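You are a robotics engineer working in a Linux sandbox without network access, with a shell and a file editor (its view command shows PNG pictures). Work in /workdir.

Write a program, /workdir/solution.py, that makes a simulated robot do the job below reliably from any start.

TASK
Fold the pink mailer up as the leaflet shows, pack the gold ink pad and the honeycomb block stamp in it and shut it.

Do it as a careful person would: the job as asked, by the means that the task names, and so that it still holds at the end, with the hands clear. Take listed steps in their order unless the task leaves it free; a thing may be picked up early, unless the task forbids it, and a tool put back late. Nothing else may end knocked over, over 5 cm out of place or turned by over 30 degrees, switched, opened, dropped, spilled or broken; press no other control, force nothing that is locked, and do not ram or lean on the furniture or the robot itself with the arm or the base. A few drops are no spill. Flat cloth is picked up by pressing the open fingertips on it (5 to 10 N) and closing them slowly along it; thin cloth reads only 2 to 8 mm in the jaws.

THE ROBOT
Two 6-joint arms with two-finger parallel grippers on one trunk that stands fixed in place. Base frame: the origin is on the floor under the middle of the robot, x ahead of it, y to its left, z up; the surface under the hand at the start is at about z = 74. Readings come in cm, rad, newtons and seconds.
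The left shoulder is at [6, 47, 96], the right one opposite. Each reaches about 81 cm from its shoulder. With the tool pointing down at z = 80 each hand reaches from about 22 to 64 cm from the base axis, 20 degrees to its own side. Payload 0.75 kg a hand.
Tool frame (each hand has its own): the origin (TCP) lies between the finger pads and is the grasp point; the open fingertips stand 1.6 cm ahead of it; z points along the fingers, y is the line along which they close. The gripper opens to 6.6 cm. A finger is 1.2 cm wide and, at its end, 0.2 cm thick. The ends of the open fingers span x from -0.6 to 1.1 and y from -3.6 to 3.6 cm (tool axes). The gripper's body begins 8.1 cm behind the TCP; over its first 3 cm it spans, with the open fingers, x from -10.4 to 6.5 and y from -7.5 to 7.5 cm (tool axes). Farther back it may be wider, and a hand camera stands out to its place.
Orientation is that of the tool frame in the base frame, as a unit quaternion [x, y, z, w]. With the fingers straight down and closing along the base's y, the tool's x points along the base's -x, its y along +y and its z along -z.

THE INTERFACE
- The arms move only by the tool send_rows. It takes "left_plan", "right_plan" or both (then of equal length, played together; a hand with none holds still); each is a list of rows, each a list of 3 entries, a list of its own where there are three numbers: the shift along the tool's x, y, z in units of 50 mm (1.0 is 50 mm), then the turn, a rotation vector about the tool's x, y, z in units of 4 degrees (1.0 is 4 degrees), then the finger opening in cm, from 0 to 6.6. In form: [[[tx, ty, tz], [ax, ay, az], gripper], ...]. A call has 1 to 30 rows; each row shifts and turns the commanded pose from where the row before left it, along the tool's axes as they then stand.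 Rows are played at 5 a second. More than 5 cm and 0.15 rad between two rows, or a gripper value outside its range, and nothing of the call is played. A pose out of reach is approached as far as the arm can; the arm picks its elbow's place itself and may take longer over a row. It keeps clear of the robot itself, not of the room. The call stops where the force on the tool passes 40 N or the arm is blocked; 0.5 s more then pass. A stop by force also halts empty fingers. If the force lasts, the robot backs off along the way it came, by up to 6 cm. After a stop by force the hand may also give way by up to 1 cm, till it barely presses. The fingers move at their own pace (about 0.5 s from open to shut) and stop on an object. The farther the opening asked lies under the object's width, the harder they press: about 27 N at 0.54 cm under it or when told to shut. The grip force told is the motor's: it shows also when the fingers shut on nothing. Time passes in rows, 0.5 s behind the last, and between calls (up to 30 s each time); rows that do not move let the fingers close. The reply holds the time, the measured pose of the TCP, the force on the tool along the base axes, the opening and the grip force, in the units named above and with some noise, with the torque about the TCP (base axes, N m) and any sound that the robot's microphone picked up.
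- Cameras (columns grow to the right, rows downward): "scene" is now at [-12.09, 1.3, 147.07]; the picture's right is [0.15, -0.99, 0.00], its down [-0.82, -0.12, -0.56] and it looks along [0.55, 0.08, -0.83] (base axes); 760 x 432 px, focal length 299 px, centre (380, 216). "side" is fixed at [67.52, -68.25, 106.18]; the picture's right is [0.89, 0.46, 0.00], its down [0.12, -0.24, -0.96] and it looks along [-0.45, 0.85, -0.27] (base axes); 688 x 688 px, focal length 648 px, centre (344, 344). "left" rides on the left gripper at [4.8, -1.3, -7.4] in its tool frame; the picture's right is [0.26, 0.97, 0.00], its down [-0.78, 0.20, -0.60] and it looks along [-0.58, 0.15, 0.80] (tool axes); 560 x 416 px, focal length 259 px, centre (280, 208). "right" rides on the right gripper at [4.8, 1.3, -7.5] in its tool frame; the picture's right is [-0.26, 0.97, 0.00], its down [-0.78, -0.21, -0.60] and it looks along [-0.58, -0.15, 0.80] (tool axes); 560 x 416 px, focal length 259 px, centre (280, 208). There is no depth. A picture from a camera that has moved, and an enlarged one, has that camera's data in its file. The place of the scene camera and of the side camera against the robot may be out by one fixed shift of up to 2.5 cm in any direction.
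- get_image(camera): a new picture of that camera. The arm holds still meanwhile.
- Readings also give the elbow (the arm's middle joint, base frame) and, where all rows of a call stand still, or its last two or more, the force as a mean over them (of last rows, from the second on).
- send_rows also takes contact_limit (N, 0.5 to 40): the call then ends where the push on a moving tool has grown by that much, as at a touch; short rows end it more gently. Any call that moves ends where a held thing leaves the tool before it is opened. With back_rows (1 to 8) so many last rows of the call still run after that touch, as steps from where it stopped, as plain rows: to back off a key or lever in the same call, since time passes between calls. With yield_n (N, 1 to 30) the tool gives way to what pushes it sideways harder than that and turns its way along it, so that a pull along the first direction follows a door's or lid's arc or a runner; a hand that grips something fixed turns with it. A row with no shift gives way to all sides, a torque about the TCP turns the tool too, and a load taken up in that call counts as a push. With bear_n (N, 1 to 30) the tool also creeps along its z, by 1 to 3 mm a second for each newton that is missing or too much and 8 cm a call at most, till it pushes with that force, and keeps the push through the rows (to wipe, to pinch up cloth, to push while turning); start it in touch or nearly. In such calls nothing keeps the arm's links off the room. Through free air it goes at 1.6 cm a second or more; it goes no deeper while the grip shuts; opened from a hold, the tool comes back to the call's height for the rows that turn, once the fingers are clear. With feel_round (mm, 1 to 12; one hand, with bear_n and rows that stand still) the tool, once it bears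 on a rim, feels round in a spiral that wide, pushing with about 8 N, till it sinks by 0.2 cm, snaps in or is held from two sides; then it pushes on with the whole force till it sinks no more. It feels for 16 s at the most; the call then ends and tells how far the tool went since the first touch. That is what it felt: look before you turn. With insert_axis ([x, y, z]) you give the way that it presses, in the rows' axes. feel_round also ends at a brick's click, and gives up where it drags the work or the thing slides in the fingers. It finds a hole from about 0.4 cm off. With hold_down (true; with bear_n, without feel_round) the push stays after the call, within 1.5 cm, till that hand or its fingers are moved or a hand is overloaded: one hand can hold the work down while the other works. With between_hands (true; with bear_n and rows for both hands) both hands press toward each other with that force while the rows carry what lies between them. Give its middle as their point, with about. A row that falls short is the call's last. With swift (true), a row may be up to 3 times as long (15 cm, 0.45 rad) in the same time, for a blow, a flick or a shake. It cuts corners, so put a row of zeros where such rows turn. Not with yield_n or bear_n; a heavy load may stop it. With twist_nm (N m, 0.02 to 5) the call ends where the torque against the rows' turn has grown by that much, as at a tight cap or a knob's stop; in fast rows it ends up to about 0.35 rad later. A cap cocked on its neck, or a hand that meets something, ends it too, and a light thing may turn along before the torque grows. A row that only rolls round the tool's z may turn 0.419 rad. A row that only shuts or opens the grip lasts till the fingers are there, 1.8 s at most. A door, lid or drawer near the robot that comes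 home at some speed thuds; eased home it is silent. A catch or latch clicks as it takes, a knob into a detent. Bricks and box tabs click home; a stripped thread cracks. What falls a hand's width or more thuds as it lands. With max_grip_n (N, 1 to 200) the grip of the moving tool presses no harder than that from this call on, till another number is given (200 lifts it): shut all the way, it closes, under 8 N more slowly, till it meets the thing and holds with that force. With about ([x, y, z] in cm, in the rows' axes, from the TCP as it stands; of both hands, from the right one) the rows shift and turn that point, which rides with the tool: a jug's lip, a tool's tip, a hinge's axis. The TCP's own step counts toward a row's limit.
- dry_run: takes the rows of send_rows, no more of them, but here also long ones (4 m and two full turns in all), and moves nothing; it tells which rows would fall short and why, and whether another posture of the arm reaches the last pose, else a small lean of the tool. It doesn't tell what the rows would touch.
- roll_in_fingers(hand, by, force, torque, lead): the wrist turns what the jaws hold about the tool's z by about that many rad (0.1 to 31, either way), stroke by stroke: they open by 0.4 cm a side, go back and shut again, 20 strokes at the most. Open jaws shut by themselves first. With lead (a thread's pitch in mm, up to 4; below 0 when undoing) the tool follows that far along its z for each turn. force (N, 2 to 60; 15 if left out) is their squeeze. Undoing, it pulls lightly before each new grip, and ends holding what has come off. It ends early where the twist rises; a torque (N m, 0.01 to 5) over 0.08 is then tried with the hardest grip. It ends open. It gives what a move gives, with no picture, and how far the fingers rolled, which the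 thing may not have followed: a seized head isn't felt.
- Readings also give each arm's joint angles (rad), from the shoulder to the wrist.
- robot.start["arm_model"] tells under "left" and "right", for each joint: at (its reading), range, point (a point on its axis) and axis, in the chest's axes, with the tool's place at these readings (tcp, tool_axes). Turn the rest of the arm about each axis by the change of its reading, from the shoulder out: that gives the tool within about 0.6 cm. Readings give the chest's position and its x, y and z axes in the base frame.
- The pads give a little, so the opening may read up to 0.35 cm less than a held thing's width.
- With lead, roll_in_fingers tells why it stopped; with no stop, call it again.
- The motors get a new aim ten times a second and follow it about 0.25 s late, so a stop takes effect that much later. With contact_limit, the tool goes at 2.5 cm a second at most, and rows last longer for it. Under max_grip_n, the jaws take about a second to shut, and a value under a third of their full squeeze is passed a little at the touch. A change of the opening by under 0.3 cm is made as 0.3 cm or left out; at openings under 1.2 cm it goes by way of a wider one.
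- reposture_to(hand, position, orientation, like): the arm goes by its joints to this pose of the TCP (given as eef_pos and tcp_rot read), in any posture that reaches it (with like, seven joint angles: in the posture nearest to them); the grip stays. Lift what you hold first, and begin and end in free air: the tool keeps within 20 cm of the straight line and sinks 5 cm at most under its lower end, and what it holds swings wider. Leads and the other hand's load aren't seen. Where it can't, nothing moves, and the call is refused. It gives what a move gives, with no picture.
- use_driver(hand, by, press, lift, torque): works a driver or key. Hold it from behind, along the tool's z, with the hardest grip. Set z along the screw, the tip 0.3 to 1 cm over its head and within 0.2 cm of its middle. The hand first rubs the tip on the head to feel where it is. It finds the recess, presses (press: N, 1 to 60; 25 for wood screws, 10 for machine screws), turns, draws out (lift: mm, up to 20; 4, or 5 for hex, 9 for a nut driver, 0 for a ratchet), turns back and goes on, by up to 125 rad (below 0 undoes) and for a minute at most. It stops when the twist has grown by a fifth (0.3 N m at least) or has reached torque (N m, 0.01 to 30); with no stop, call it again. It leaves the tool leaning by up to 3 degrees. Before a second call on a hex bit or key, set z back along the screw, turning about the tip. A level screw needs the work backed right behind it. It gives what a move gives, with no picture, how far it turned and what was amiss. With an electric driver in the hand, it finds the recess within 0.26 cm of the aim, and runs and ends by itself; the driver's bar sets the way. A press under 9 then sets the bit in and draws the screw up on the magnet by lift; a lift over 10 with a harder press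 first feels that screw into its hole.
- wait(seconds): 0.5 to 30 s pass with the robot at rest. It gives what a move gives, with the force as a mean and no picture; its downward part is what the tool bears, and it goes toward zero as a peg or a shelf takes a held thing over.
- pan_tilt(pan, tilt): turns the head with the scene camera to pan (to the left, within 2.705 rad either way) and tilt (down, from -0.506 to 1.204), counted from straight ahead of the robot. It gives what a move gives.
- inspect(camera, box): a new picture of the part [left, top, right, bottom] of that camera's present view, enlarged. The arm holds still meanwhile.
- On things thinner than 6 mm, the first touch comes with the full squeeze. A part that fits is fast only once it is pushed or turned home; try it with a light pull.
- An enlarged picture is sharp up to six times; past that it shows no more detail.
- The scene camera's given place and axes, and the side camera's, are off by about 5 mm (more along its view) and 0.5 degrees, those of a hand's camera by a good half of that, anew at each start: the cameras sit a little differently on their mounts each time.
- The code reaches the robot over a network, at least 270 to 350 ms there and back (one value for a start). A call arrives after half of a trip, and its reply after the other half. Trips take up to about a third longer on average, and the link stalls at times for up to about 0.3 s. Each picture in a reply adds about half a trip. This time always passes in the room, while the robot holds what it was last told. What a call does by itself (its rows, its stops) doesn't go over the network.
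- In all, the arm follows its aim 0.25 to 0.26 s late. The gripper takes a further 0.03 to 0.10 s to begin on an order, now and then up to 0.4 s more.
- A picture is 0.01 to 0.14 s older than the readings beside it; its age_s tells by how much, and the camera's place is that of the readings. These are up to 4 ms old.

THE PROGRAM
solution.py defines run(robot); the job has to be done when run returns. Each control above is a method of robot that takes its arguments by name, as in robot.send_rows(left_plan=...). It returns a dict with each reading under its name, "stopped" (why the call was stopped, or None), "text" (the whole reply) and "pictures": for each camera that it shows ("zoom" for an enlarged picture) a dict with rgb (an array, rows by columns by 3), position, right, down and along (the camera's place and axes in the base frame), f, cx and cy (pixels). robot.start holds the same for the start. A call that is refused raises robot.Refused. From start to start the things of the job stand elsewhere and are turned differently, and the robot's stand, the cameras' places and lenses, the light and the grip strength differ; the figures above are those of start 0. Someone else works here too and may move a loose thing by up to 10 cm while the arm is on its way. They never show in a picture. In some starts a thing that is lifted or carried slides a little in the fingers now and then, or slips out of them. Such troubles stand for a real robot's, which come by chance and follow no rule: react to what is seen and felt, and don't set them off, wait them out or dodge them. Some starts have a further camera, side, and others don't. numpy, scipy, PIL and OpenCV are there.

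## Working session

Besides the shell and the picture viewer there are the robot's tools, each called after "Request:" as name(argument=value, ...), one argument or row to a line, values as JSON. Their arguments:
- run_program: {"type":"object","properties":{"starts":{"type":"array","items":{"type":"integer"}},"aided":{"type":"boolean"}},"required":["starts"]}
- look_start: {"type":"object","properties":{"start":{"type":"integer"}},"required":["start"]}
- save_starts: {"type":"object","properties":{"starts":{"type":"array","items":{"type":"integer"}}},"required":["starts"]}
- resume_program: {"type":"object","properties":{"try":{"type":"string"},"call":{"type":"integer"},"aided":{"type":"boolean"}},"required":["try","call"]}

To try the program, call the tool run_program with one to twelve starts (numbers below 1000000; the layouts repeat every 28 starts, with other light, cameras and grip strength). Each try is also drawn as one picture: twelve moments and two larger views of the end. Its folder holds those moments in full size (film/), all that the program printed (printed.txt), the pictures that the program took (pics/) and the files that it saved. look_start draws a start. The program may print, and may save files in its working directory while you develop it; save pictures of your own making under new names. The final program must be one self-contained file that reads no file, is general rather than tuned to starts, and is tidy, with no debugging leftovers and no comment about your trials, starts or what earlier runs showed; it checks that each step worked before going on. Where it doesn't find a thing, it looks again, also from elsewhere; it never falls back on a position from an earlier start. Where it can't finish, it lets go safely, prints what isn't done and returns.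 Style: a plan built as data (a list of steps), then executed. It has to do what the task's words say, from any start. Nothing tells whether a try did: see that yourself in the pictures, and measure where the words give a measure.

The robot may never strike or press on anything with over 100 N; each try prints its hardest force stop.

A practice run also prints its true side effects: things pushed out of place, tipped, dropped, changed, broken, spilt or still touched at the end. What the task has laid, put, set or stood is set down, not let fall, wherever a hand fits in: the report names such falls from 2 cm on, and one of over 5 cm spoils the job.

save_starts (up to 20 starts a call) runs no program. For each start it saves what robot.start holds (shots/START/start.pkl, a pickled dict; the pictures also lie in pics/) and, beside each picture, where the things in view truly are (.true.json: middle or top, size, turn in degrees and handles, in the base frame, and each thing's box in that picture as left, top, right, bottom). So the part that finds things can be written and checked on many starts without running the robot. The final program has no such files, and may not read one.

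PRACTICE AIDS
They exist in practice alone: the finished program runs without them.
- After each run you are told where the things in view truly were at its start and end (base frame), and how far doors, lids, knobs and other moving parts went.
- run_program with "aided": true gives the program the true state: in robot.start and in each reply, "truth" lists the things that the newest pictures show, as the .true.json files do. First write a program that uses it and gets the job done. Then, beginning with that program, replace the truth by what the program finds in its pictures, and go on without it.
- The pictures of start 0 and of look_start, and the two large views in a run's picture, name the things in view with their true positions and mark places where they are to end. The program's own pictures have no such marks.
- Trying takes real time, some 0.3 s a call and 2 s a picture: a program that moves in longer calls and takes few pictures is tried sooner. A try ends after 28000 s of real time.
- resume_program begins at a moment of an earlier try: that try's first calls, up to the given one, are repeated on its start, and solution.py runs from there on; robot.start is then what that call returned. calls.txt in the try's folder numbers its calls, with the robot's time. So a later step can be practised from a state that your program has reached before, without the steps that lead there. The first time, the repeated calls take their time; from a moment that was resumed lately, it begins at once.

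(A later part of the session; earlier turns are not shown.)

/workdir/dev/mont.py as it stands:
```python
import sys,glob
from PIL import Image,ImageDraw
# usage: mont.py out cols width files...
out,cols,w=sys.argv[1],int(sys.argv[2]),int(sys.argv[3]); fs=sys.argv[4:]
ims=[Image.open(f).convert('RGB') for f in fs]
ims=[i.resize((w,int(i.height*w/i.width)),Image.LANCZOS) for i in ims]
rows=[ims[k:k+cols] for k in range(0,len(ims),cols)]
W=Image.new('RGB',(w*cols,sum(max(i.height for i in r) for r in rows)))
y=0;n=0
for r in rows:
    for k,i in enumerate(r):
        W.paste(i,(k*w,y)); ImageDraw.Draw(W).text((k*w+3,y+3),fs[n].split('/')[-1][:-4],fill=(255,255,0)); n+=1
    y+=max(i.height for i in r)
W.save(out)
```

Request:
run_program(
  starts=[0,1,6,7,8,9],
  aided=true,
)

```text
start 0: the program ran to its end; ended at 866 s after 578 calls; force stops 7, the hardest at 57 N; side effects: none; picture: runs/079_start0/film.png
truly, at the start (base frame, cm): pink mailer middle [25.8, 13.6, 74.1], turned -64.0 degrees; gold ink pad middle [34.8, 40.5, 74.9], turned 41.0 degrees; pink mailer inside top [26.1, 13.8, 74.3], turned -64.0 degrees; honeycomb block stamp middle [31.3, -25.3, 74.9], turned 76.0 degrees; pink mailer right wall top middle [32.8, -0.5, 74.1], turned to 0.0 degrees (shut 90.0, open 0.0); pink mailer right inner wall middle [34.2, -3.5, 74.1], turned to 0.0 degrees (shut 90.0, open 0.0); pink mailer right outer wall middle [31.3, 2.5, 74.1], turned to -0.0 degrees (shut 90.0, open 0.0); pink mailer right front ear middle [23.0, -0.7, 74.1], turned to -0.0 degrees (shut 90.0, open 0.0); pink mailer right back ear middle [38.8, 7.1, 74.1], turned to 0.0 degrees (shut 90.0, open 0.0); pink mailer left lid wing middle [37.1, 30.9, 74.1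], turned to 0.0 degrees (shut 90.0, open 0.0); pink mailer front wall middle [17.8, 9.7, 74.1], turned to 0.0 degrees (shut 90.0, open 0.0); pink mailer left back ear middle [28.5, 27.9, 74.1], turned to 0.0 degrees (shut 90.0, open 0.0); pink mailer back wall middle [33.8, 17.6, 74.1], turned to -0.0 degrees (shut 90.0, open 0.0); pink mailer right lid wing middle [46.4, 12.1, 74.1], turned to 0.0 degrees (shut 90.0, open 0.0); pink mailer tuck flap middle [49.2, 25.2, 74.1], turned to -0.0 degrees (shut 90.0, open 0.0); napkin middle [58.0, 61.1, 76.7], its own corners [[47.9, 71.7, 78.5], [51.7, 58.0, 74.0], [67.2, 51.6, 74.8], [73.1, 59.7, 75.5]], 23% lying open
truly, at the end (base frame, cm): pink mailer middle [40.0, 0.4, 74.1], turned -91.0 degrees; gold ink pad middle [34.8, 40.5, 74.9], turned 41.0 degrees; pink mailer inside top [40.4, 0.4, 74.3], turned -91.0 degrees; honeycomb block stamp middle [36.3, -36.3, 74.9], turned 75.0 degrees; pink mailer right inner wall middle [39.7, -18.1, 77.2], turned to 8.1 degrees (shut 90.0, open 0.0); pink mailer left inner wall middle [40.3, 19.5, 74.3], turned to 0.1 degrees (shut 90.0, open 0.0); pink mailer right wall top middle [39.7, -15.2, 75.7], turned to 6.8 degrees (shut 90.0, open 0.0); pink mailer left wall top middle [40.2, 16.2, 74.2], turned to 0.2 degrees (shut 90.0, open 0.0); pink mailer left front ear middle [35.7, 10.8, 77.5], turned to 61.0 degrees (shut 90.0, open 0.0); pink mailer right front ear middle [35.7, -9.2, 77.6], turned to 75.4 degrees (shut 90.0, open 0.0); pink mailer left outer wall middle [40.2, 12.8, 74.2], turned to 0.6 degrees (shut 90.0, open 0.0); pink mailer right outer wall middle [39.8, -11.9, 74.9], turned to 13.5 degrees (shut 90.0, open 0.0); pink mailer left lid wing middle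 [50.6, 10.7, 85.2], turned to 0.2 degrees (shut 90.0, open 0.0); pink mailer right lid wing middle [50.4, -10.2, 85.1], turned to -4.0 degrees (shut 90.0, open 0.0); pink mailer left back ear middle [45.1, 10.8, 77.7], turned to 57.5 degrees (shut 90.0, open 0.0); pink mailer right back ear middle [44.6, -9.5, 77.8], turned to 71.0 degrees (shut 90.0, open 0.0)
truly, parts that move: pink mailer right wall top turns from 90 (shut) to 0 (open) degrees: 0 at the start, 0 to 19.6 on the way, 6.8 at the end; pink mailer right inner wall turns from 90 (shut) to 0 (open) degrees: 0 at the start, 0 to 21.2 on the way, 8.1 at the end; pink mailer right outer wall turns from 90 (shut) to 0 (open) degrees: -0 at the start, -0 to 94 on the way, 13.5 at the end; pink mailer right front ear turns from 90 (shut) to 0 (open) degrees: -0 at the start, -21.8 to 144.2 on the way, 75.4 at the end; pink mailer right back ear turns from 90 (shut) to 0 (open) degrees: 0 at the start, -14 to 142.1 on the way, 71 at the end; pink mailer left lid wing turns from 90 (shut) to 0 (open) degrees: 0 at the start, 0 to 0.2 on the way, 0.2 at the end; pink mailer front wall turns from 90 (shut) to 0 (open) degrees: 0 at the start, 0 to 144.3 on the way, 76 at the end; pink mailer left back ear turns from 90 (shut) to 0 (open) degrees: 0 at the start, -0.3 to 143.1 on the way, 57.5 at the end
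solution.py:1217: RuntimeWarning: divide by zero encountered in scalar divide
  span = HALF_LENGTH + 0.3 + z / np.tan(np.radians(outer)) - x
UNDONE: roll the right side over and lock it | repeated: [['slide the mailer to x = 27', 2], ['roll the right side over and lock it', 3]]

start 1: the program ran to its end; ended at 1366 s after 924 calls; force stops 0; side effects: none; picture: runs/079_start1/film.png
truly, at the start (base frame, cm): pink mailer middle [29.4, 6.6, 74.1], turned -91.0 degrees; gold ink pad middle [40.6, 30.8, 74.9], turned -169.0 degrees; pink mailer inside top [29.8, 6.6, 74.3], turned -91.0 degrees; honeycomb block stamp middle [33.1, -26.1, 74.9], turned -55.0 degrees; pink mailer right inner wall middle [29.2, -12.5, 74.1], turned to 0.0 degrees (shut 90.0, open 0.0); pink mailer right wall top middle [29.2, -9.1, 74.1], turned to 0.0 degrees (shut 90.0, open 0.0); pink mailer right outer wall middle [29.2, -5.8, 74.1], turned to -0.0 degrees (shut 90.0, open 0.0); pink mailer right back ear middle [38.0, -5.1, 74.1], turned to 0.0 degrees (shut 90.0, open 0.0); pink mailer right front ear middle [20.4, -4.9, 74.1], turned to -0.0 degrees (shut 90.0, open 0.0); pink mailer right lid wing middle [47.1, -4.0, 74.1], turned to 0.0 degrees (shut 90.0, open 0.0); pink mailer back wall middle [38.3, 6.5, 74.1], turned to -0.0 degrees (shut 90.0, open 0.0); pink mailer left lid wing middle [47.3, 16.9, 74.1], turned to 0.0 degrees (shut 90.0, open 0.0); pink mailer left back ear middle [38.3, 18.2, 74.1], turned to 0.0 degrees (shut 90.0, open 0.0); pink mailer left inner wall middle [29.6, 25.8, 74.1], turned to 0.0 degrees (shut 90.0, open 0.0); pink mailer lid middle [47.1, 6.5, 74.1], turned to -0.0 degrees (shut 90.0, open 0.0); pink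 mailer front wall middle [20.4, 6.7, 74.1], turned to 0.0 degrees (shut 90.0, open 0.0)
truly, at the end (base frame, cm): pink mailer middle [36.6, -1.1, 74.1], turned -87.0 degrees; gold ink pad middle [37.1, 2.4, 75.2], turned 94.0 degrees; pink mailer inside top [37.0, -1.1, 74.3], turned -87.0 degrees; honeycomb block stamp middle [37.2, -4.7, 75.2], turned -87.0 degrees; pink mailer right wall top middle [37.1, -10.1, 80.3], turned to 80.9 degrees (shut 90.0, open 0.0); pink mailer right front ear middle [33.8, -10.3, 77.1], turned to 89.5 degrees (shut 90.0, open 0.0); pink mailer right outer wall middle [37.1, -10.4, 77.2], turned to 89.6 degrees (shut 90.0, open 0.0); pink mailer right inner wall middle [37.1, -9.7, 77.4], turned to 98.4 degrees (shut 90.0, open 0.0); pink mailer left wall top middle [36.1, 7.9, 80.3], turned to 80.8 degrees (shut 90.0, open 0.0); pink mailer right lid wing middle [37.0, -9.1, 77.8], turned to 94.1 degrees (shut 90.0, open 0.0); pink mailer right back ear middle [40.3, -9.9, 77.0], turned to 89.5 degrees (shut 90.0, open 0.0); pink mailer left outer wall middle [36.1, 8.2, 77.2], turned to 89.6 degrees (shut 90.0, open 0.0); pink mailer left front ear middle [32.8, 7.7, 77.1], turned to 89.5 degrees (shut 90.0, open 0.0); pink mailer left inner wall middle [36.1, 7.5, 77.4], turned to 98.4 degrees (shut 90.0, open 0.0); pink mailer left lid wing middle [36.2, 6.9, 77.8], turned to 95.1 degrees (shut 90.0, open 0.0); pink mailer left back ear middle [39.3, 8.1, 77.0], turned to 89.5 degrees (shut 90.0, open 0.0)
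truly, parts that move: pink mailer right inner wall turns from 90 (shut) to 0 (open) degrees: 0 at the start, 0 to 108.1 on the way, 98.4 at the end; pink mailer right wall top turns from 90 (shut) to 0 (open) degrees: 0 at the start, 0 to 94.9 on the way, 80.9 at the end; pink mailer right outer wall turns from 90 (shut) to 0 (open) degrees: -0 at the start, -0 to 95.7 on the way, 89.6 at the end; pink mailer right back ear turns from 90 (shut) to 0 (open) degrees: 0 at the start, -15.3 to 142.3 on the way, 89.5 at the end; pink mailer right front ear turns from 90 (shut) to 0 (open) degrees: -0 at the start, -21.4 to 147.2 on the way, 89.5 at the end; pink mailer right lid wing turns from 90 (shut) to 0 (open) degrees: 0 at the start, -27.4 to 172 on the way, 94.1 at the end; pink mailer back wall turns from 90 (shut) to 0 (open) degrees: -0 at the start, -0 to 133.9 on the way, 91.2 at the end; pink mailer left lid wing turns from 90 (shut) to 0 (open) degrees: 0 at the start, -0.8 to 172 on the way, 95.1 at the end
ALL DONE | repeated: []

start 6: the program ran to its end; ended at 1336 s after 963 calls; force stops 0; side effects: none; picture: runs/079_start6/film.png
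truly, at the start (base frame, cm): pink mailer middle [31.4, -5.1, 74.1], turned -81.0 degrees; gold ink pad middle [39.5, 25.4, 74.9], turned -138.0 degrees; pink mailer inside top [31.7, -5.0, 74.3], turned -81.0 degrees; honeycomb block stamp middle [42.8, -33.5, 74.9], turned 7.0 degrees; pink mailer right wall top middle [33.8, -20.7, 74.1], turned to 0.0 degrees (shut 90.0, open 0.0); pink mailer right outer wall middle [33.3, -17.3, 74.1], turned to -0.0 degrees (shut 90.0, open 0.0); pink mailer right back ear middle [41.9, -15.2, 74.1], turned to 0.0 degrees (shut 90.0, open 0.0); pink mailer right inner wall middle [34.3, -24.0, 74.1], turned to 0.0 degrees (shut 90.0, open 0.0); pink mailer left back ear middle [38.2, 7.8, 74.1], turned to 0.0 degrees (shut 90.0, open 0.0); pink mailer left outer wall middle [29.4, 7.1, 74.1], turned to -0.0 degrees (shut 90.0, open 0.0); pink mailer left wall top middle [28.9, 10.5, 74.1], turned to 0.0 degrees (shut 90.0, open 0.0); pink mailer left inner wall middle [28.4, 13.8, 74.1], turned to 0.0 degrees (shut 90.0, open 0.0); pink mailer right front ear middle [24.5, -17.9, 74.1], turned to -0.0 degrees (shut 90.0, open 0.0); pink mailer right lid wing middle [50.6, -12.6, 74.1], turned to 0.0 degrees (shut 90.0, open 0.0); pink mailer back wall middle [40.2, -3.7, 74.1], turned to -0.0 degrees (shut 90.0, open 0.0); pink mailer left lid wing middle [47.3, 8.0, 74.1], turned to 0.0 degrees (shut 90.0, open 0.0)
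truly, at the end (base frame, cm): pink mailer middle [36.1, -1.1, 74.1], turned -88.0 degrees; gold ink pad middle [36.3, 2.4, 75.2], turned 91.0 degrees; pink mailer inside top [36.5, -1.1, 74.3], turned -88.0 degrees; honeycomb block stamp middle [36.5, -4.5, 75.2], turned 91.0 degrees; pink mailer right lid wing middle [36.3, -9.1, 82.5], turned to 93.6 degrees (shut 90.0, open 0.0); pink mailer right wall top middle [36.4, -10.1, 80.3], turned to 79.6 degrees (shut 90.0, open 0.0); pink mailer right front ear middle [33.2, -10.2, 77.0], turned to 89.5 degrees (shut 90.0, open 0.0); pink mailer right outer wall middle [36.4, -10.4, 77.2], turned to 89.6 degrees (shut 90.0, open 0.0); pink mailer left lid wing middle [35.8, 6.9, 82.5], turned to 95.5 degrees (shut 90.0, open 0.0); pink mailer left wall top middle [35.8, 7.9, 80.3], turned to 80.6 degrees (shut 90.0, open 0.0); pink mailer right inner wall middle [36.4, -9.7, 77.4], turned to 99.6 degrees (shut 90.0, open 0.0); pink mailer right back ear middle [39.6, -10.0, 77.0], turned to 89.5 degrees (shut 90.0, open 0.0); pink mailer left outer wall middle [35.8, 8.3, 77.2], turned to 89.6 degrees (shut 90.0, open 0.0); pink mailer left front ear middle [32.6, 7.8, 77.0], turned to 89.5 degrees (shut 90.0, open 0.0); napkin middle [58.0, 51.1, 76.7], its own corners [[47.9, 61.7, 78.5], [51.7, 48.0, 74.0], [67.2, 41.6, 74.8], [73.1, 49.7, 75.5]], 23% lying open; pink mailer left inner wall middle [35.8, 7.6, 77.4], turned to 98.6 degrees (shut 90.0, open 0.0)
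truly, parts that move: pink mailer right wall top turns from 90 (shut) to 0 (open) degrees: 0 at the start, 0 to 91.4 on the way, 79.6 at the end; pink mailer right outer wall turns from 90 (shut) to 0 (open) degrees: -0 at the start, -0.1 to 92.7 on the way, 89.6 at the end; pink mailer right back ear turns from 90 (shut) to 0 (open) degrees: 0 at the start, -15.5 to 139.7 on the way, 89.5 at the end; pink mailer right inner wall turns from 90 (shut) to 0 (open) degrees: 0 at the start, 0 to 112.8 on the way, 99.6 at the end; pink mailer left back ear turns from 90 (shut) to 0 (open) degrees: 0 at the start, -0.1 to 160.4 on the way, 89.5 at the end; pink mailer left outer wall turns from 90 (shut) to 0 (open) degrees: -0 at the start, -0 to 90.4 on the way, 89.6 at the end; pink mailer left wall top turns from 90 (shut) to 0 (open) degrees: 0 at the start, 0 to 92.6 on the way, 80.6 at the end; pink mailer left inner wall turns from 90 (shut) to 0 (open) degrees: 0 at the start, 0 to 110.4 on the way, 98.6 at the end
ALL DONE | repeated: [['slide the mailer to x = 39', 3]]

start 7: the program ran to its end; ended at 1522 s after 997 calls; force stops 0; side effects: none; picture: runs/079_start7/film.png
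truly, at the start (base frame, cm): pink mailer middle [27.9, -4.4, 74.1], turned -123.0 degrees; gold ink pad middle [36.9, 23.7, 74.9], turned 60.0 degrees; pink mailer inside top [28.2, -4.6, 74.3], turned -123.0 degrees; honeycomb block stamp middle [39.4, -34.2, 74.9], turned 84.0 degrees; pink mailer left outer wall middle [34.7, 6.0, 74.1], turned to -0.0 degrees (shut 90.0, open 0.0); pink mailer left wall top middle [36.5, 8.8, 74.1], turned to 0.0 degrees (shut 90.0, open 0.0); pink mailer left inner wall middle [38.4, 11.6, 74.1], turned to 0.0 degrees (shut 90.0, open 0.0); pink mailer left front ear middle [26.9, 10.2, 74.1], turned to -0.0 degrees (shut 90.0, open 0.0); pink mailer left back ear middle [41.6, 0.5, 74.1], turned to 0.0 degrees (shut 90.0, open 0.0); pink mailer front wall middle [20.4, 0.5, 74.1], turned to 0.0 degrees (shut 90.0, open 0.0); pink mailer right lid wing middle [37.0, -22.9, 74.1], turned to 0.0 degrees (shut 90.0, open 0.0); pink mailer back wall middle [35.4, -9.3, 74.1], turned to -0.0 degrees (shut 90.0, open 0.0); pink mailer right back ear middle [28.9, -18.9, 74.1], turned to 0.0 degrees (shut 90.0, open 0.0); pink mailer lid middle [42.7, -14.1, 74.1], turned to -0.0 degrees (shut 90.0, open 0.0); pink mailer left lid wing middle [48.5, -5.5, 74.1], turned to 0.0 degrees (shut 90.0, open 0.0); pink mailer tuck flap middle [49.7, -18.8, 74.1], turned to -0.0 degrees (shut 90.0, open 0.0)
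truly, at the end (base frame, cm): pink mailer middle [37.1, -1.2, 74.1], turned -75.0 degrees; gold ink pad middle [36.8, 2.4, 75.2], turned 105.0 degrees; pink mailer inside top [37.5, -1.1, 74.3], turned -75.0 degrees; honeycomb block stamp middle [38.7, -4.6, 75.2], turned 105.0 degrees; pink mailer right lid wing middle [39.0, -8.9, 82.0], turned to 95.7 degrees (shut 90.0, open 0.0); pink mailer right wall top middle [39.5, -9.9, 80.3], turned to 83.1 degrees (shut 90.0, open 0.0); pink mailer right front ear middle [36.4, -10.7, 77.0], turned to 89.5 degrees (shut 90.0, open 0.0); pink mailer left wall top middle [34.7, 7.5, 80.3], turned to 80.7 degrees (shut 90.0, open 0.0); pink mailer left lid wing middle [34.8, 6.5, 82.0], turned to 95.3 degrees (shut 90.0, open 0.0); pink mailer right outer wall middle [39.6, -10.2, 77.2], turned to 89.6 degrees (shut 90.0, open 0.0); pink mailer left outer wall middle [34.6, 7.8, 77.2], turned to 89.6 degrees (shut 90.0, open 0.0); pink mailer right inner wall middle [39.4, -9.5, 77.3], turned to 96.2 degrees (shut 90.0, open 0.0); pink mailer left back ear middle [37.8, 8.4, 77.0], turned to 89.5 degrees (shut 90.0, open 0.0); pink mailer left inner wall middle [34.8, 7.2, 77.4], turned to 98.5 degrees (shut 90.0, open 0.0); pink mailer left front ear middle [31.6, 6.7, 77.0], turned to 89.5 degrees (shut 90.0, open 0.0); pink mailer tuck flap middle [31.5, -2.7, 86.0], turned to 63.3 degrees (shut 90.0, open 0.0)
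truly, parts that move: pink mailer left outer wall turns from 90 (shut) to 0 (open) degrees: -0 at the start, -0 to 90.4 on the way, 89.6 at the end; pink mailer left wall top turns from 90 (shut) to 0 (open) degrees: 0 at the start, 0 to 99.2 on the way, 80.7 at the end; pink mailer left inner wall turns from 90 (shut) to 0 (open) degrees: 0 at the start, -1.6 to 109.2 on the way, 98.5 at the end; pink mailer left front ear turns from 90 (shut) to 0 (open) degrees: -0 at the start, -17.4 to 152.1 on the way, 89.5 at the end; pink mailer left back ear turns from 90 (shut) to 0 (open) degrees: 0 at the start, -0.1 to 163.6 on the way, 89.5 at the end; pink mailer front wall turns from 90 (shut) to 0 (open) degrees: 0 at the start, 0 to 143.2 on the way, 90.9 at the end; pink mailer right lid wing turns from 90 (shut) to 0 (open) degrees: 0 at the start, -24.8 to 172 on the way, 95.7 at the end; pink mailer back wall turns from 90 (shut) to 0 (open) degrees: -0 at the start, -0 to 131.6 on the way, 91.2 at the end
UNDONE: shut the lid | repeated: [['slide the mailer to x = 27', 2], ['slide the mailer to x = 39', 2], ['shut the lid', 3]]

start 8: the program ran to its end; ended at 297 s after 223 calls; force stops 0; side effects: none; picture: runs/079_start8/film.png
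truly, at the start (base frame, cm): pink mailer middle [26.8, -3.7, 74.1], turned -67.0 degrees; gold ink pad middle [40.4, 28.7, 74.9], turned 137.0 degrees; pink mailer inside top [27.1, -3.6, 74.3], turned -67.0 degrees; honeycomb block stamp middle [32.3, -35.8, 74.9], turned -11.0 degrees; pink mailer right inner wall middle [34.2, -21.3, 74.1], turned to 0.0 degrees (shut 90.0, open 0.0); pink mailer right wall top middle [32.9, -18.3, 74.1], turned to 0.0 degrees (shut 90.0, open 0.0); pink mailer right outer wall middle [31.6, -15.2, 74.1], turned to -0.0 degrees (shut 90.0, open 0.0); pink mailer right back ear middle [39.4, -11.0, 74.1], turned to 0.0 degrees (shut 90.0, open 0.0); pink mailer right front ear middle [23.1, -17.9, 74.1], turned to -0.0 degrees (shut 90.0, open 0.0); pink mailer right lid wing middle [47.3, -6.4, 74.1], turned to 0.0 degrees (shut 90.0, open 0.0); pink mailer left back ear middle [30.4, 10.4, 74.1], turned to 0.0 degrees (shut 90.0, open 0.0); pink mailer back wall middle [35.0, -0.3, 74.1], turned to -0.0 degrees (shut 90.0, open 0.0); pink mailer left lid wing middle [39.2, 12.8, 74.1], turned to 0.0 degrees (shut 90.0, open 0.0); pink mailer front wall middle [18.5, -7.2, 74.1], turned to 0.0 degrees (shut 90.0, open 0.0); pink mailer left outer wall middle [22.0, 7.7, 74.1], turned to -0.0 degrees (shut 90.0, open 0.0); pink mailer left wall top middle [20.6, 10.8, 74.1], turned to 0.0 degrees (shut 90.0, open 0.0)
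truly, at the end (base frame, cm): pink mailer middle [27.0, -0.1, 74.2], turned -89.0 degrees; gold ink pad middle [35.8, 36.9, 74.9], turned 104.0 degrees; pink mailer inside top [27.4, -0.1, 74.3], turned -89.0 degrees; honeycomb block stamp middle [32.3, -35.8, 74.9], turned -11.0 degrees; pink mailer right inner wall middle [27.5, -19.2, 74.2], turned to -0.0 degrees (shut 90.0, open 0.0); pink mailer left inner wall middle [26.6, 19.0, 74.2], turned to -0.0 degrees (shut 90.0, open 0.0); pink mailer right wall top middle [27.4, -15.9, 74.2], turned to -0.0 degrees (shut 90.0, open 0.0); pink mailer left wall top middle [26.6, 15.6, 74.2], turned to -0.0 degrees (shut 90.0, open 0.0); pink mailer right outer wall middle [27.3, -12.5, 74.2], turned to 0.0 degrees (shut 90.0, open 0.0); pink mailer left outer wall middle [26.7, 12.3, 74.2], turned to 0.0 degrees (shut 90.0, open 0.0); pink mailer right back ear middle [36.1, -11.5, 74.2], turned to -0.0 degrees (shut 90.0, open 0.0); pink mailer left back ear middle [35.6, 11.7, 74.2], turned to 0.0 degrees (shut 90.0, open 0.0); pink mailer right front ear middle [18.5, -12.0, 74.2], turned to 0.0 degrees (shut 90.0, open 0.0); pink mailer left front ear middle [17.9, 11.3, 74.2], turned to 0.0 degrees (shut 90.0, open 0.0); napkin middle [58.0, 56.1, 76.7], its own corners [[47.9, 66.7, 78.5], [51.7, 53.0, 74.0], [67.2, 46.6, 74.8], [73.1, 54.7, 75.5]], 23% lying open; pink mailer left lid wing middle [44.6, 10.7, 74.2], turned to 0.0 degrees (shut 90.0, open 0.0)
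truly, parts that move: pink mailer right inner wall turns from 90 (shut) to 0 (open) degrees: 0 at the start, 0 to 0 on the way, -0 at the end; pink mailer right wall top turns from 90 (shut) to 0 (open) degrees: 0 at the start, 0 to 0 on the way, -0 at the end; pink mailer right outer wall turns from 90 (shut) to 0 (open) degrees: -0 at the start, -0 to -0 on the way, 0 at the end; pink mailer right back ear turns from 90 (shut) to 0 (open) degrees: 0 at the start, -0.1 to 0 on the way, -0 at the end; pink mailer right front ear turns from 90 (shut) to 0 (open) degrees: -0 at the start, -0 to -0 on the way, 0 at the end; pink mailer right lid wing turns from 90 (shut) to 0 (open) degrees: 0 at the start, 0 to 0.1 on the way, 0.1 at the end; pink mailer left back ear turns from 90 (shut) to 0 (open) degrees: 0 at the start, -0.1 to 0 on the way, 0 at the end; pink mailer back wall turns from 90 (shut) to 0 (open) degrees: -0 at the start, -0 to -0 on the way, -0 at the end
UNDONE: lift the back wall | repeated: [['slide the mailer to x = 27', 2], ['lift the back wall', 4]]

start 9: the program ran to its end; ended at 1354 s after 950 calls; force stops 0; side effects: none; picture: runs/079_start9/film.png
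truly, at the start (base frame, cm): pink mailer middle [30.3, -0.1, 74.1], turned -120.0 degrees; gold ink pad middle [33.9, 33.2, 74.9], turned -147.0 degrees; pink mailer inside top [30.6, -0.3, 74.3], turned -120.0 degrees; honeycomb block stamp middle [32.2, -32.3, 74.9], turned 75.0 degrees; pink mailer right back ear middle [32.2, -14.6, 74.1], turned to 0.0 degrees (shut 90.0, open 0.0); pink mailer right outer wall middle [24.1, -10.9, 74.1], turned to -0.0 degrees (shut 90.0, open 0.0); pink mailer back wall middle [38.1, -4.6, 74.1], turned to -0.0 degrees (shut 90.0, open 0.0); pink mailer right lid wing middle [40.6, -18.0, 74.1], turned to 0.0 degrees (shut 90.0, open 0.0); pink mailer right wall top middle [22.5, -13.9, 74.1], turned to 0.0 degrees (shut 90.0, open 0.0); pink mailer right inner wall middle [20.8, -16.8, 74.1], turned to 0.0 degrees (shut 90.0, open 0.0); pink mailer lid middle [45.7, -8.9, 74.1], turned to -0.0 degrees (shut 90.0, open 0.0); pink mailer left front ear middle [28.3, 14.3, 74.1], turned to -0.0 degrees (shut 90.0, open 0.0); pink mailer left outer wall middle [36.4, 10.6, 74.1], turned to -0.0 degrees (shut 90.0, open 0.0); pink mailer left wall top middle [38.0, 13.6, 74.1], turned to 0.0 degrees (shut 90.0, open 0.0); pink mailer right front ear middle [16.9, -5.9, 74.1], turned to -0.0 degrees (shut 90.0, open 0.0); pink mailer left inner wall middle [39.7, 16.5, 74.1], turned to 0.0 degrees (shut 90.0, open 0.0)
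truly, at the end (base frame, cm): pink mailer middle [36.2, -2.1, 74.1], turned -89.0 degrees; gold ink pad middle [36.7, 1.1, 75.2], turned 91.0 degrees; pink mailer inside top [36.6, -2.1, 74.3], turned -89.0 degrees; honeycomb block stamp middle [36.4, -5.7, 75.2], turned 91.0 degrees; pink mailer right wall top middle [36.3, -11.2, 80.3], turned to 82.0 degrees (shut 90.0, open 0.0); pink mailer right front ear middle [33.0, -11.2, 77.1], turned to 89.5 degrees (shut 90.0, open 0.0); pink mailer right outer wall middle [36.3, -11.5, 77.2], turned to 89.6 degrees (shut 90.0, open 0.0); pink mailer right inner wall middle [36.3, -10.8, 77.3], turned to 97.3 degrees (shut 90.0, open 0.0); pink mailer right lid wing middle [36.3, -10.2, 77.8], turned to 94.2 degrees (shut 90.0, open 0.0); pink mailer left wall top middle [36.0, 6.9, 80.3], turned to 80.6 degrees (shut 90.0, open 0.0); pink mailer right back ear middle [39.6, -11.1, 77.0], turned to 89.5 degrees (shut 90.0, open 0.0); pink mailer left outer wall middle [36.0, 7.2, 77.2], turned to 89.6 degrees (shut 90.0, open 0.0); pink mailer left front ear middle [32.7, 6.8, 77.1], turned to 89.5 degrees (shut 90.0, open 0.0); pink mailer left inner wall middle [36.0, 6.5, 77.4], turned to 98.6 degrees (shut 90.0, open 0.0); pink mailer left lid wing middle [36.0, 5.9, 77.8], turned to 94.2 degrees (shut 90.0, open 0.0); pink mailer left back ear middle [39.2, 6.9, 77.0], turned to 89.5 degrees (shut 90.0, open 0.0)
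truly, parts that move: pink mailer right back ear turns from 90 (shut) to 0 (open) degrees: 0 at the start, -15.2 to 139.7 on the way, 89.5 at the end; pink mailer right outer wall turns from 90 (shut) to 0 (open) degrees: -0 at the start, -0.1 to 96.1 on the way, 89.6 at the end; pink mailer back wall turns from 90 (shut) to 0 (open) degrees: -0 at the start, -0 to 131.9 on the way, 91.2 at the end; pink mailer right lid wing turns from 90 (shut) to 0 (open) degrees: 0 at the start, -24.3 to 172 on the way, 94.2 at the end; pink mailer right wall top turns from 90 (shut) to 0 (open) degrees: 0 at the start, 0 to 98.3 on the way, 82 at the end; pink mailer right inner wall turns from 90 (shut) to 0 (open) degrees: 0 at the start, -0.1 to 109.5 on the way, 97.3 at the end; pink mailer lid turns from 90 (shut) to 0 (open) degrees: -0 at the start, -5.5 to 91.1 on the way, 91.1 at the end; pink mailer left front ear turns from 90 (shut) to 0 (open) degrees: -0 at the start, -16 to 152 on the way, 89.5 at the end
ALL DONE | repeated: [['slide the mailer to x = 27', 2], ['slide the mailer to x = 39', 2]]
```

```bash
cd /workdir/dev; ./s.sh 079_start6 | tr '|' '\n' | tail -7; ./s.sh 079_start6 895 | cut -c1-170; python3 mont.py m1.png 2 700 ../runs/079_start6/film/$(ls ../runs/079_start6/film | tail -1) ../runs/079_start7/film/$(ls ../runs/079_start7/film | tail -1); ls ../runs/079_start6/film
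```

```text
 741 pack stamp MIS Rbe 75/89 
 787 slide 36 [35.6 -0.6 -89.9] MIS Rbe 75/89 
 808 fold tuck flap tuck=52 MIS Rbe 75/89 
 835 fold right wing Rwing=93 MIS Rbe 75/89 
 872 fold left wing Lwing=96 MIS Rbe 75/89 
 909 shut lid [36 -1.1 -88] lid=74 tuck=54 MIS Rbe 75/89 
 953 see that lid is down MIS Rbe 75/89 side lid 90 [0.1 0.1 0.1] [-17, -29, -30, -31, -32, -32, -33, -35, -35]
896 fold_wing | Lwing=163 | 35.9 -0.6 74.1 -90 t0 l[-5.1 5.6 11.8] e[-0.4 0.2 -0.2] F[-5 -6 4] w1.26
898 fold_wing | Lwing=172 lid=0 | 35.9 -0.6 74.1 -90 t0 l[-5 5.8 11.9] e[-0.5 0.1 -0.1] F[-7 -9 4] w0.63
900 fold_wing | Lwing=96 | 35.9 -0.6 74.2 -90 t0 l[-8.8 5 11.6] e[-0.1 -0.3 -0.4] F[-1 -7 1] w6.60
902 fold_wing | B=90 | 35.9 -0.6 74.2 -90 t0 l[-18 5.5 13.6] e[0 -0.3 -0.4] F[3 6 -4] w6.60
904 let_go | | 35.9 -0.6 74.1 -90 t0 r[0.7 -6 2.6] e[0.2 -0.1 -0.3] F[1 0 2] w1.98
LOOK 909 q0.65 [35.9 -0.6 -90] err [0 0 -0.4] Lwing=96 MIS Rbe 75/89
STEP 909 shut the lid
LOOK 912 q0.63 [36 -0.6 -90] err [0 0 -0.4] MIS Rbe 75/89
914 shut_lid | | 35.9 -0.6 74.1 -90 t0 l[-2 7.7 4] e[0 -0.1 -0] F[-5 -10 4] w0.00
916 shut_lid | | 35.9 -0.6 74.1 -90 t0 l[-2 7 3.2] e[0 -0.1 -0.3] F[3 7 -4] w0.00
918 shut_lid | | 35.9 -0.6 74.1 -90 t0 l[-2.1 6.4 2.9] e[-0.1 -0.2 -0.9] F[5 10 -7] w0.00
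922 shut_lid | tuck=58 | 35.9 -0.6 74.1 -90 t0 r[0.3 6.3 23.2] e[0.3 -0.2 -0.1] F[13 -10 -4] w6.60
924 shut_lid | | 35.9 -0.6 74.1 -90 t0 r[0 6.6 21.8] e[0 0.1 -0] F[-8 6 3] w6.60
926 shut_lid | tuck=65 | 35.9 -0.6 74.1 -90 t0 r[0 6.4 20.5] e[0 0 -0.4] F[-4 4 0] w6.60
928 shut_lid | lid=4 tuck=79 | 35.9 -0.6 74.1 -90 t0 r[0 5 19.2] e[0 0.2 -0.6] F[-13 9 3] w6.27
930 shut_lid | B=91 lid=12 tuck=89 | 35.9 -0.6 74.1 -90 t0 r[0.1 2.5 17.8] e[0.1 0.4 -0.3] F[-13 9 2] w5.25
932 shut_lid | lid=17 tuck=101 | 35.9 -0.6 74.1 -90 t0 r[0.1 0.3 15.8] e[0.2 0.4 -0.2] F[-11 7 3] w4.53
934 shut_lid | lid=31 | 35.8 -0.6 74.1 -90 t0 r[0 -1.4 14.2] e[0.1 0.3 0.2] F[-9 6 4] w3.84
936 shut_lid | lid=42 | 35.9 -0.6 74.1 -90 t0 r[-0.2 -2.4 12.5] e[0 0 0.4] F[-1 0 7] w3.84
938 shut_lid | lid=54 tuck=105 | 35.9 -0.6 74.1 -90 t0 r[-0.3 -2.9 10.6] e[-0.2 -0.3 0.2] F[0 -2 7] w3.96
940 shut_lid | lid=59 | 36.1 -0.6 74.1 -89 t0 r[-0.3 -2.9 9.6] e[-0.4 -0.5 0.2] F[-2 -1 6] w4.32
942 shut_lid | lid=62 | 36.2 -0.6 74.1 -89 t0 r[-0.2 -2.8 9.1] e[-0.5 -0.6 0.7] F[-2 -3 14] w4.71
944 shut_lid | | 36.2 -0.6 74.1 -88 t0 r[-0.4 -2.3 8.7] e[-0.8 -0.5 1.7] F[1 -5 18] w5.46
946 press_lid | Lin=99 lid=84 tuck=72 | 36.2 -1.0 74.1 -89 t0 r[0.2 -3.4 5.9] e[0.2 -0.1 0.5] F[5 -3 22] w6.60
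948 press_lid | lid=52 tuck=68 | 36.2 -1.1 74.1 -89 t0 r[0.3 -3.7 12.1] e[0.3 -0.3 -1] F[1 0 -4] w6.60
LOOK 953 q0.34 [36 -1.1 -88] err [-0.2 0 -0.3] lid=74 tuck=54 MIS Rbe 75/89
STEP 953 see that the lid is down
LOOK 956 q0.36 [36 -1.1 -87.8] err [-0.1 0 -0.1] MIS Rbe 75/89 lid 74/47 tuck 54/66
LOOK 963 q0.37 [36 -1.1 -87.9] err [-0.1 0 -0.2] MIS Rbe 75/89

00_0s.png
01_41s.png
02_82s.png
03_136s.png
04_211s.png
05_333s.png
06_458s.png
07_639s.png
08_786s.png
09_970s.png
10_1135s.png
11_1336s.png
```

View /workdir/dev/m1.png

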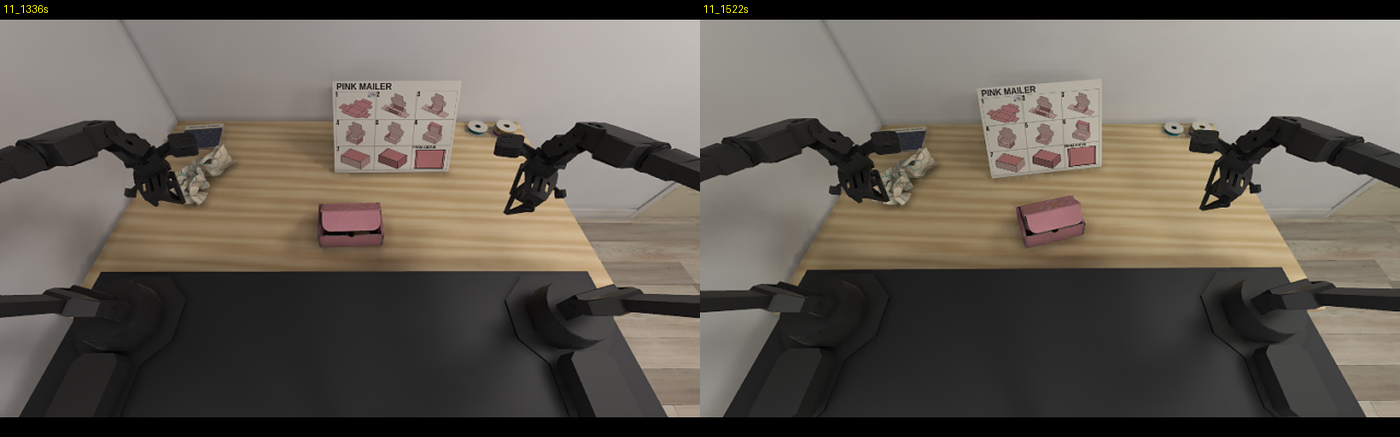

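```bash
cd /workdir/dev; for s in 1 9 7; do echo S$s; grep -E "shut_lid|press_lid|side lid|STEP.*lid|LOOK .*lid=" ../runs/079_start$s/dev.txt | sed -E 's/shut_lid//; s/ +/ /g; s/ 74\.[0-9]//; s/t0 //' | awk '!/ l\[/' | cut -c1-130 | head -24 | tail -n +4; done
```

```text
S1
STEP 746 slide the mailer to x = 36
STEP 870 shut the lid
 883 | tuck=58 | 36.6 -0.5 -90 r[ 0.4 6.5 23. ] e[ 0.3 0. -0.3] F[13 -8 -3] w6.57
 885 | | 36.6 -0.5 -90 r[ 0.2 6.6 20.9] e[ 0.2 0.2 -0.9] F[-14 9 2] w6.57
 887 | tuck=67 | 36.6 -0.5 -90 r[ 0.2 6.5 20.1] e[ 0.3 0.1 -1.3] F[-14 10 3] w6.57
 889 | B=91 lid=5 | 36.6 -0.5 -90 r[ 0.1 4.6 19.6] e[ 0.3 -0. -1. ] F[-14 10 3] w6.17
 891 | lid=11 tuck=85 | 36.6 -0.5 -90 r[ 0.2 2.8 18.1] e[ 0.4 0.5 -0.6] F[-11 8 2] w5.34
 893 | lid=16 tuck=100 | 36.6 -0.5 -90 r[-0. 0.4 16. ] e[ 0.3 0.6 -0.3] F[-11 8 3] w4.41
 895 | lid=32 | 36.6 -0.5 -90 r[-0.1 -1.5 14.1] e[ 0.2 0.3 -0.1] F[-9 5 3] w3.84
 897 | lid=41 tuck=102 | 36.6 -0.5 -90 r[-0.2 -2.3 12.6] e[0.1 0.2 0.2] F[0 0 7] w3.86
 899 | lid=52 | 36.7 -0.4 -90 r[-0.3 -2.9 10.9] e[-0.2 -0.2 0.2] F[-2 -1 6] w3.99
 901 | lid=59 tuck=107 | 36.9 -0.5 -89 r[-0.2 -2.7 9.5] e[-0.2 -0.3 0. ] F[-3 0 5] w4.31
 903 | lid=63 | 37.0 -0.5 -88 r[-0. -2.7 8.8] e[-0.2 -0.4 0.2] F[-2 -1 7] w4.69
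 905 | lid=71 F=90 tuck=105 | 37.2 -0.6 -87 r[ 0.1 -2.4 7.4] e[-0.1 -0.3 0. ] F[ 1 -3 5] w5.36
 907 press_lid | lid=91 tuck=89 | 36.8 -0.9 -87 r[ 0.6 -3.2 5.1] e[ 0.6 0.2 -0.4] F[ 2 0 16] w6.59
 909 press_lid | | 36.6 -1.1 -87 r[ 0.4 -3.5 12.1] e[ 0.4 -0.1 -0.9] F[-1 0 -4] w6.55
 LOOK 914 q0.58 [ 36.3 -1.2 -87.2] err [ 0. -0. 0.2] lid=84 tuck=81 MISFIT Rfe 82/89
STEP 914 see that the lid is down
 ! side lid 88 [0. 0.2 0.5] [16, 17, 2, -5, -10, -13, -14, -15, -19]
S9
STEP 275 slide the mailer to x = 39
STEP 315 slide the mailer to x = 41
STEP 772 slide the mailer to x = 36
STEP 896 shut the lid
 909 | tuck=58 | 36.2 -1.6 -91 r[ 0.1 6.3 23.3] e[ 0.1 -0.2 0. ] F[13 -7 -4] w6.57
 911 | | 36.2 -1.6 -91 r[-0.1 6.5 21.6] e[-0.1 0. -0.2] F[-9 6 3] w6.57
 913 | tuck=60 | 36.2 -1.6 -91 r[-0. 6.5 20.6] e[-0.1 0.1 -0.3] F[-11 8 4] w6.57
 915 | lid=5 tuck=74 | 36.2 -1.6 -91 r[ 0.1 4.8 19.1] e[-0.1 0.1 -0.7] F[-14 9 2] w6.15
 917 | B=91 lid=12 tuck=85 | 36.2 -1.6 -91 r[ 0.2 2.7 17.8] e[ 0.1 0.4 -0.3] F[-12 8 3] w5.29
 919 | lid=16 tuck=100 | 36.2 -1.6 -91 r[ 0.2 0.5 15.9] e[ 0.3 0.6 -0.1] F[-10 6 3] w4.41
 921 | lid=30 | 36.2 -1.6 -91 r[-0. -1.3 14.2] e[0.2 0.5 0.2] F[-8 5 3] w3.91
 923 | lid=42 tuck=102 | 36.2 -1.5 -91 r[-0.2 -2.4 12.3] e[-0. 0.1 0.2] F[-1 0 7] w3.67
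 925 | lid=50 | 36.3 -1.5 -91 r[-0.3 -3. 10.9] e[-0.2 -0.3 0.3] F[-2 0 6] w4.03
 927 | lid=58 tuck=109 | 36.4 -1.5 -90 r[-0.2 -2.8 9.6] e[-0.3 -0.3 0.2] F[-3 -1 7] w4.20
 929 | lid=61 tuck=112 | 36.4 -1.6 -90 r[-0.1 -2.6 8.8] e[-0.4 -0.3 0.4] F[-2 -1 7] w4.66
 931 | lid=68 tuck=106 | 36.6 -1.6 -89 r[-0. -2.5 7.6] e[-0.4 -0.3 0.3] F[-1 -2 7] w5.50
 933 press_lid | lid=91 tuck=88 F=89 | 36.3 -2.0 -89 r[ 0.7 -3.2 4.9] e[ 0.6 0.2 -0.5] F[ 3 -1 14] w6.59
 935 press_lid | | 36.2 -2.1 -89 r[ 0.3 -3.5 12.3] e[ 0.3 -0.1 -0.8] F[ 0 -1 -4] w6.59
 LOOK 940 q0.53 [ 36.3 -1.7 -89. ] err [0. 0. 0.1] lid=78 tuck=112 MISFIT Rbe 82/89 Rfe 78/89
STEP 940 see that the lid is down
 ! side lid 88 [-0.1 0. 0.8] [11, 12, 1, -7, -9, -12, -14, -14, -16]
S7
STEP 244 slide the mailer to x = 39
STEP 284 slide the mailer to x = 41
STEP 741 slide the mailer to x = 36
STEP 865 shut the lid
 878 | tuck=57 | 35.6 -0.8 -89 r[ 0. 6.6 23.6] e[-0. 0.1 0.3] F[13 -8 -3] w6.55
 880 | | 35.6 -0.8 -89 r[ 0. 6.6 21.4] e[-0. 0.1 -0.3] F[-13 9 3] w6.55
 882 | lid=0 tuck=62 | 35.6 -0.8 -89 r[-0. 6.6 20.8] e[-0.1 0.2 -0.2] F[-13 9 3] w6.55
 884 | lid=6 tuck=78 | 35.6 -0.8 -89 r[-0.1 4.8 19.3] e[-0.1 0.2 -0.5] F[-14 9 2] w6.26
 886 | B=91 lid=11 tuck=90 | 35.6 -0.8 -89 r[ 0.3 2.6 17.8] e[ 0.2 0.4 -0.2] F[-11 8 2] w5.29
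 888 | lid=17 tuck=101 | 35.6 -0.8 -89 r[ 0.3 0.5 16. ] e[0.3 0.7 0.1] F[-10 7 3] w4.39
 890 | lid=32 | 35.6 -0.8 -89 r[ 0. -1.3 14.1] e[0.3 0.5 0.3] F[-8 5 4] w3.89
 892 | lid=43 | 35.6 -0.7 -89 r[-0.2 -2.3 12.7] e[0.1 0.3 0.7] F[ 0 -1 6] w3.65
 894 | lid=55 | 35.7 -0.7 -89 r[-0.3 -2.9 10.8] e[-0.2 -0.1 0.6] F[-1 -1 5] w3.82
 896 | lid=60 tuck=103 | 35.8 -0.7 -88 r[-0.3 -2.9 9.7] e[-0.4 -0.3 0.6] F[ 0 -3 7] w4.22
 898 | | 35.9 -0.7 -88 r[-0.4 -2.7 9.4] e[-0.7 -0.3 1.4] F[ 0 -5 17] w4.64
 900 | Lin=99 F=91 lid=62 tuck=100 | 35.9 -0.6 -88 r[-0.5 -2.5 8.8] e[-1.1 -0.3 2.4] F[ 1 -6 24] w5.56
 902 press_lid | lid=85 tuck=65 | 36.2 -1.3 -86 r[ 0.4 -3.3 5.9] e[0.4 0.1 0.5] F[ 3 -3 21] w6.59
 904 press_lid | lid=51 tuck=67 | 36.2 -1.3 -86 r[ 0.5 -3.3 12.5] e[ 0.5 0.1 -0.6] F[ 1 1 -4] w6.59
 LOOK 909 q0.61 [ 36.6 -1.2 -85.4] err [ 0.1 0.1 -0.1] lid=45 tuck=75 MISFIT Rbe 78/89 Rfe 79/89
STEP 909 shut the lid
 922 | | 36.1 -1.3 -86 r[ 0.1 -2.5 17.5] e[ 0. -0.1 0.1] F[10 -4 -2] w6.59
```

```bash
cd /workdir/dev; grep -E "shut_lid|press_lid|side lid|STEP.*lid|LOOK .*lid=|Could" ../runs/079_start7/dev.txt | sed -E 's/shut_lid//; s/ +/ /g; s/ 74\.[0-9]//; s/t0 //' | awk '!/ l\[/' | cut -c1-120 | tail -n +24 | head -16;  ./s.sh 079_start8 | tr '|' '\n' | tail -5; ./s.sh 079_start8 130 165 | cut -c1-140
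```

```text
 922 | | 36.1 -1.3 -86 r[ 0.1 -2.5 17.5] e[ 0. -0.1 0.1] F[10 -4 -2] w6.59
 924 | | 36.1 -1.3 -86 r[-0. -2.3 16.2] e[-0. 0.1 0.3] F[0 1 3] w6.59
 926 | | 36.1 -1.3 -86 r[ 0.1 -2.4 15. ] e[0. 0.1 0.3] F[-1 0 3] w6.59
 928 | | 36.1 -1.3 -86 r[ 0.1 -1.9 14.1] e[0.1 0.3 0.3] F[ 8 -6 -1] w6.59
 930 | lid=52 tuck=77 | 36.1 -1.2 -85 r[ 0. -2.1 13. ] e[0.1 0.1 0.2] F[ 0 -1 4] w5.82
 932 | tuck=85 | 36.4 -1.2 -84 r[ 0. -2.2 12.4] e[0.1 0. 0.1] F[ 2 -2 3] w4.83
 934 | tuck=91 | 36.5 -1.1 -84 r[-0. -2.2 12.2] e[0.1 0. 0.1] F[-1 -1 4] w4.07
 936 | tuck=93 | 36.7 -1.1 -83 r[ 0.1 -2.1 12.1] e[0.2 0. 0.2] F[ 4 -3 4] w3.78
 938 | lid=59 tuck=95 | 36.7 -1.1 -83 r[-0. -2.4 10.9] e[0.1 0.1 0.3] F[ 1 -1 5] w4.14
 940 | lid=65 | 36.7 -1.0 -83 r[-0.1 -2.7 9.8] e[ 0. -0.1 0.4] F[ 0 -1 4] w4.14
 942 | lid=72 tuck=90 | 36.9 -1.0 -81 r[ 0.1 -2.6 8.4] e[ 0.1 -0.1 0.1] F[ 1 -2 4] w4.89
 944 | lid=75 tuck=88 | 37.0 -1.0 -81 r[ 0.2 -2.5 7.6] e[ 0.3 -0.1 0.2] F[ 3 -5 4] w5.52
 946 press_lid | lid=85 tuck=66 | 36.9 -1.2 -81 r[ 0.5 -2.9 5.9] e[0.5 0.5 0.5] F[-1 0 20] w6.59
 948 press_lid | lid=51 | 36.8 -1.3 -81 r[ 0.4 -3.1 12.5] e[ 0.4 0.3 -0.5] F[ 0 1 -4] w6.59
 LOOK 953 q0.60 [ 37.1 -1.2 -79.8] err [ 0.1 0.1 -0.1] lid=48 tuck=81 MISFIT Rfe 79/89
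STEP 953 shut the lid
 159 slide 27 [27.1 -0.4 -88.5] 
 179 lift back wall B=0 Rbe=0 !left hand would fall short: row 11 (row 11: the arm would meet the robot's body; short by NOT 
 190 lift back wall B=0 Rbe=0 !left hand would fall short: row 11 (row 11: the arm would meet the robot's body; short by NOT 
 201 lift back wall B=0 Rbe=0 !left hand would fall short: row 11 (row 11: the arm would meet the robot's body; short by NOT 
 212 lift back wall B=0 Rbe=0 !left hand would fall short: row 11 (row 11: the arm would meet the robot's body; short by NOT
ITEM 130 honey q0.70 [32.6 -35.9 -10] floor 0.0 ('true', [32.3, -35.8, 74.9], -11.0, 0, True)
LOOK 135 q0.32 [26.9 -4 -66.9] err [0 0 -0]
STEP 135 slide the mailer to x = 27
LOOK 138 q0.29 [26.9 -4 -66.9] err [0 0 -0.1]
140 square_blank | | 26.8 -3.7 74.2 -67 t0 l[-11.9 9.1 0.7] e[0.1 0.1 0.1] F[-7 -1 13] w0.00 r[11.9 9.1 0.7] e[-0.1 0.1 0.1] F[2 -4 13] w0.0
142 drag | | 26.8 -3.7 74.2 -67 t0 l[-11.9 9.1 0.6] e[0 0 0] F[-11 -3 12] w0.00 r[11.9 9.1 0.7] e[0 0 0.1] F[4 -8 11] w0.00
144 drag | | 26.8 -3.7 74.2 -67 t0 l[-11.9 9 0.6] e[0 -0.1 0] F[-12 -3 13] w0.00 r[11.9 9.1 0.7] e[0 0 0.1] F[5 -8 13] w0.00
146 drag | | 26.9 -3.2 74.2 -73 t0 l[-11.4 10.8 0.7] e[0.4 -0.4 0.1] F[-5 -5 7] w0.00 r[12.3 8.1 0.7] e[0.5 0.1 0.1] F[1 8 4] w0.00
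148 drag | | 26.8 -1.8 74.1 -79 t0 l[-11.4 13 0.8] e[0.4 -0.3 0.1] F[-5 -5 8] w0.00 r[11.6 6.7 0.7] e[0.4 0.1 0.1] F[1 7 5] w0.00
150 drag | | 26.7 -0.6 74.1 -86 t0 l[-11.1 14.8 0.7] e[0.3 -0.2 0.1] F[-6 -5 6] w0.00 r[11 5.3 0.7] e[0.5 0.1 0.1] F[2 6 4] w0.00
152 drag | | 26.7 -0.6 74.2 -86 t0 l[-11.1 14.8 0.6] e[0.3 -0.1 0] F[-8 -4 11] w0.00 r[10.9 5.3 0.8] e[0.4 0.1 0.2] F[2 6 4] w0.00
154 drag | | 26.7 -0.6 74.2 -86 t0 l[-11.1 14.8 0.7] e[0.1 0 0.1] F[-9 -2 9] w0.00 r[11 5.3 0.8] e[0.1 0 0.2] F[-2 3 3] w0.00
LOOK 159 q0.30 [26.8 -0.9 -85.6] err [0 0 0.1]
NOT DONE slide the mailer to x = 27
STEP 159 slide the mailer to x = 27
LOOK 162 q0.29 [26.8 -0.8 -85.6] err [0 0 0.1]
164 square_blank | | 26.7 -0.5 74.2 -86 t0 l[-12 8.9 0.7] e[0 -0.1 0.1] F[-6 -4 14] w0.00 r[11.8 8.9 0.7] e[-0.2 -0.1 0.1] F[5 -6 14] w0.00
```

```bash
cd /workdir/dev; ./s.sh 079_start0 | tr '|' '\n' | tail -7;  grep -n "stopped" ../runs/079_start0/dev.txt | cut -c1-140
```

```text
 387 fold left back ear in Lbe=75 
 406 fold left front ear in Lfe=81 
 425 stand long walls up B=63 F=76 
 448 raise right side Rout=45 Rtop=12 
 480 roll right side Rout=18 Rtop=12 B=68 F=76 MIS Lfe 75/61 [501] stopped in row 7 (right hand): the force on the tool passed its limit a [503] stopped in row 2 (right hand): the force on the tool passed its limit a [505] stopped in row 1 (right hand): the force on the tool passed its limit a !stopped in row 1 (right hand): the force on the tool passed its limit at 47 N (the reading NOT 
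 514 roll right side Rout=13 Rtop=12 B=68 F=75 [538] stopped in row 6 (right hand): the force on the tool passed its limit a [540] stopped in row 2 (right hand): the force on the tool passed its limit a [542] stopped in row 2 (right hand): the force on the tool passed its limit a !stopped in row 2 (right hand): the force on the tool passed its limit at 45 N (the reading NOT 
 551 roll right side Rout=13 Rtop=10 B=68 F=76 !the mailer is not clearly seen NOT
29:  ![146] stopped in row 1 (left hand): the force on the tool passed its limit at 50 N (the readings are from after the stop); the command
183:  ![501] stopped in row 7 (right hand): the force on the tool passed its limit at 57 N (the readings are from after the stop); the comma
184:  ![503] stopped in row 2 (right hand): the force on the tool passed its limit at 46 N (the readings are from after the stop); the comma
185:  ![505] stopped in row 1 (right hand): the force on the tool passed its limit at 47 N (the readings are from after the stop); the comma
187:Could not roll the right side over and lock it: stopped in row 1 (right hand): the force on the tool passed its limit at 47 N (the readi
204:  ![538] stopped in row 6 (right hand): the force on the tool passed its limit at 54 N (the readings are from after the stop); the comma
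205:  ![540] stopped in row 2 (right hand): the force on the tool passed its limit at 56 N (the readings are from after the stop); the comma
206:  ![542] stopped in row 2 (right hand): the force on the tool passed its limit at 45 N (the readings are from after the stop); the comma
208:Could not roll the right side over and lock it: stopped in row 2 (right hand): the force on the tool passed its limit at 45 N (the readi
```

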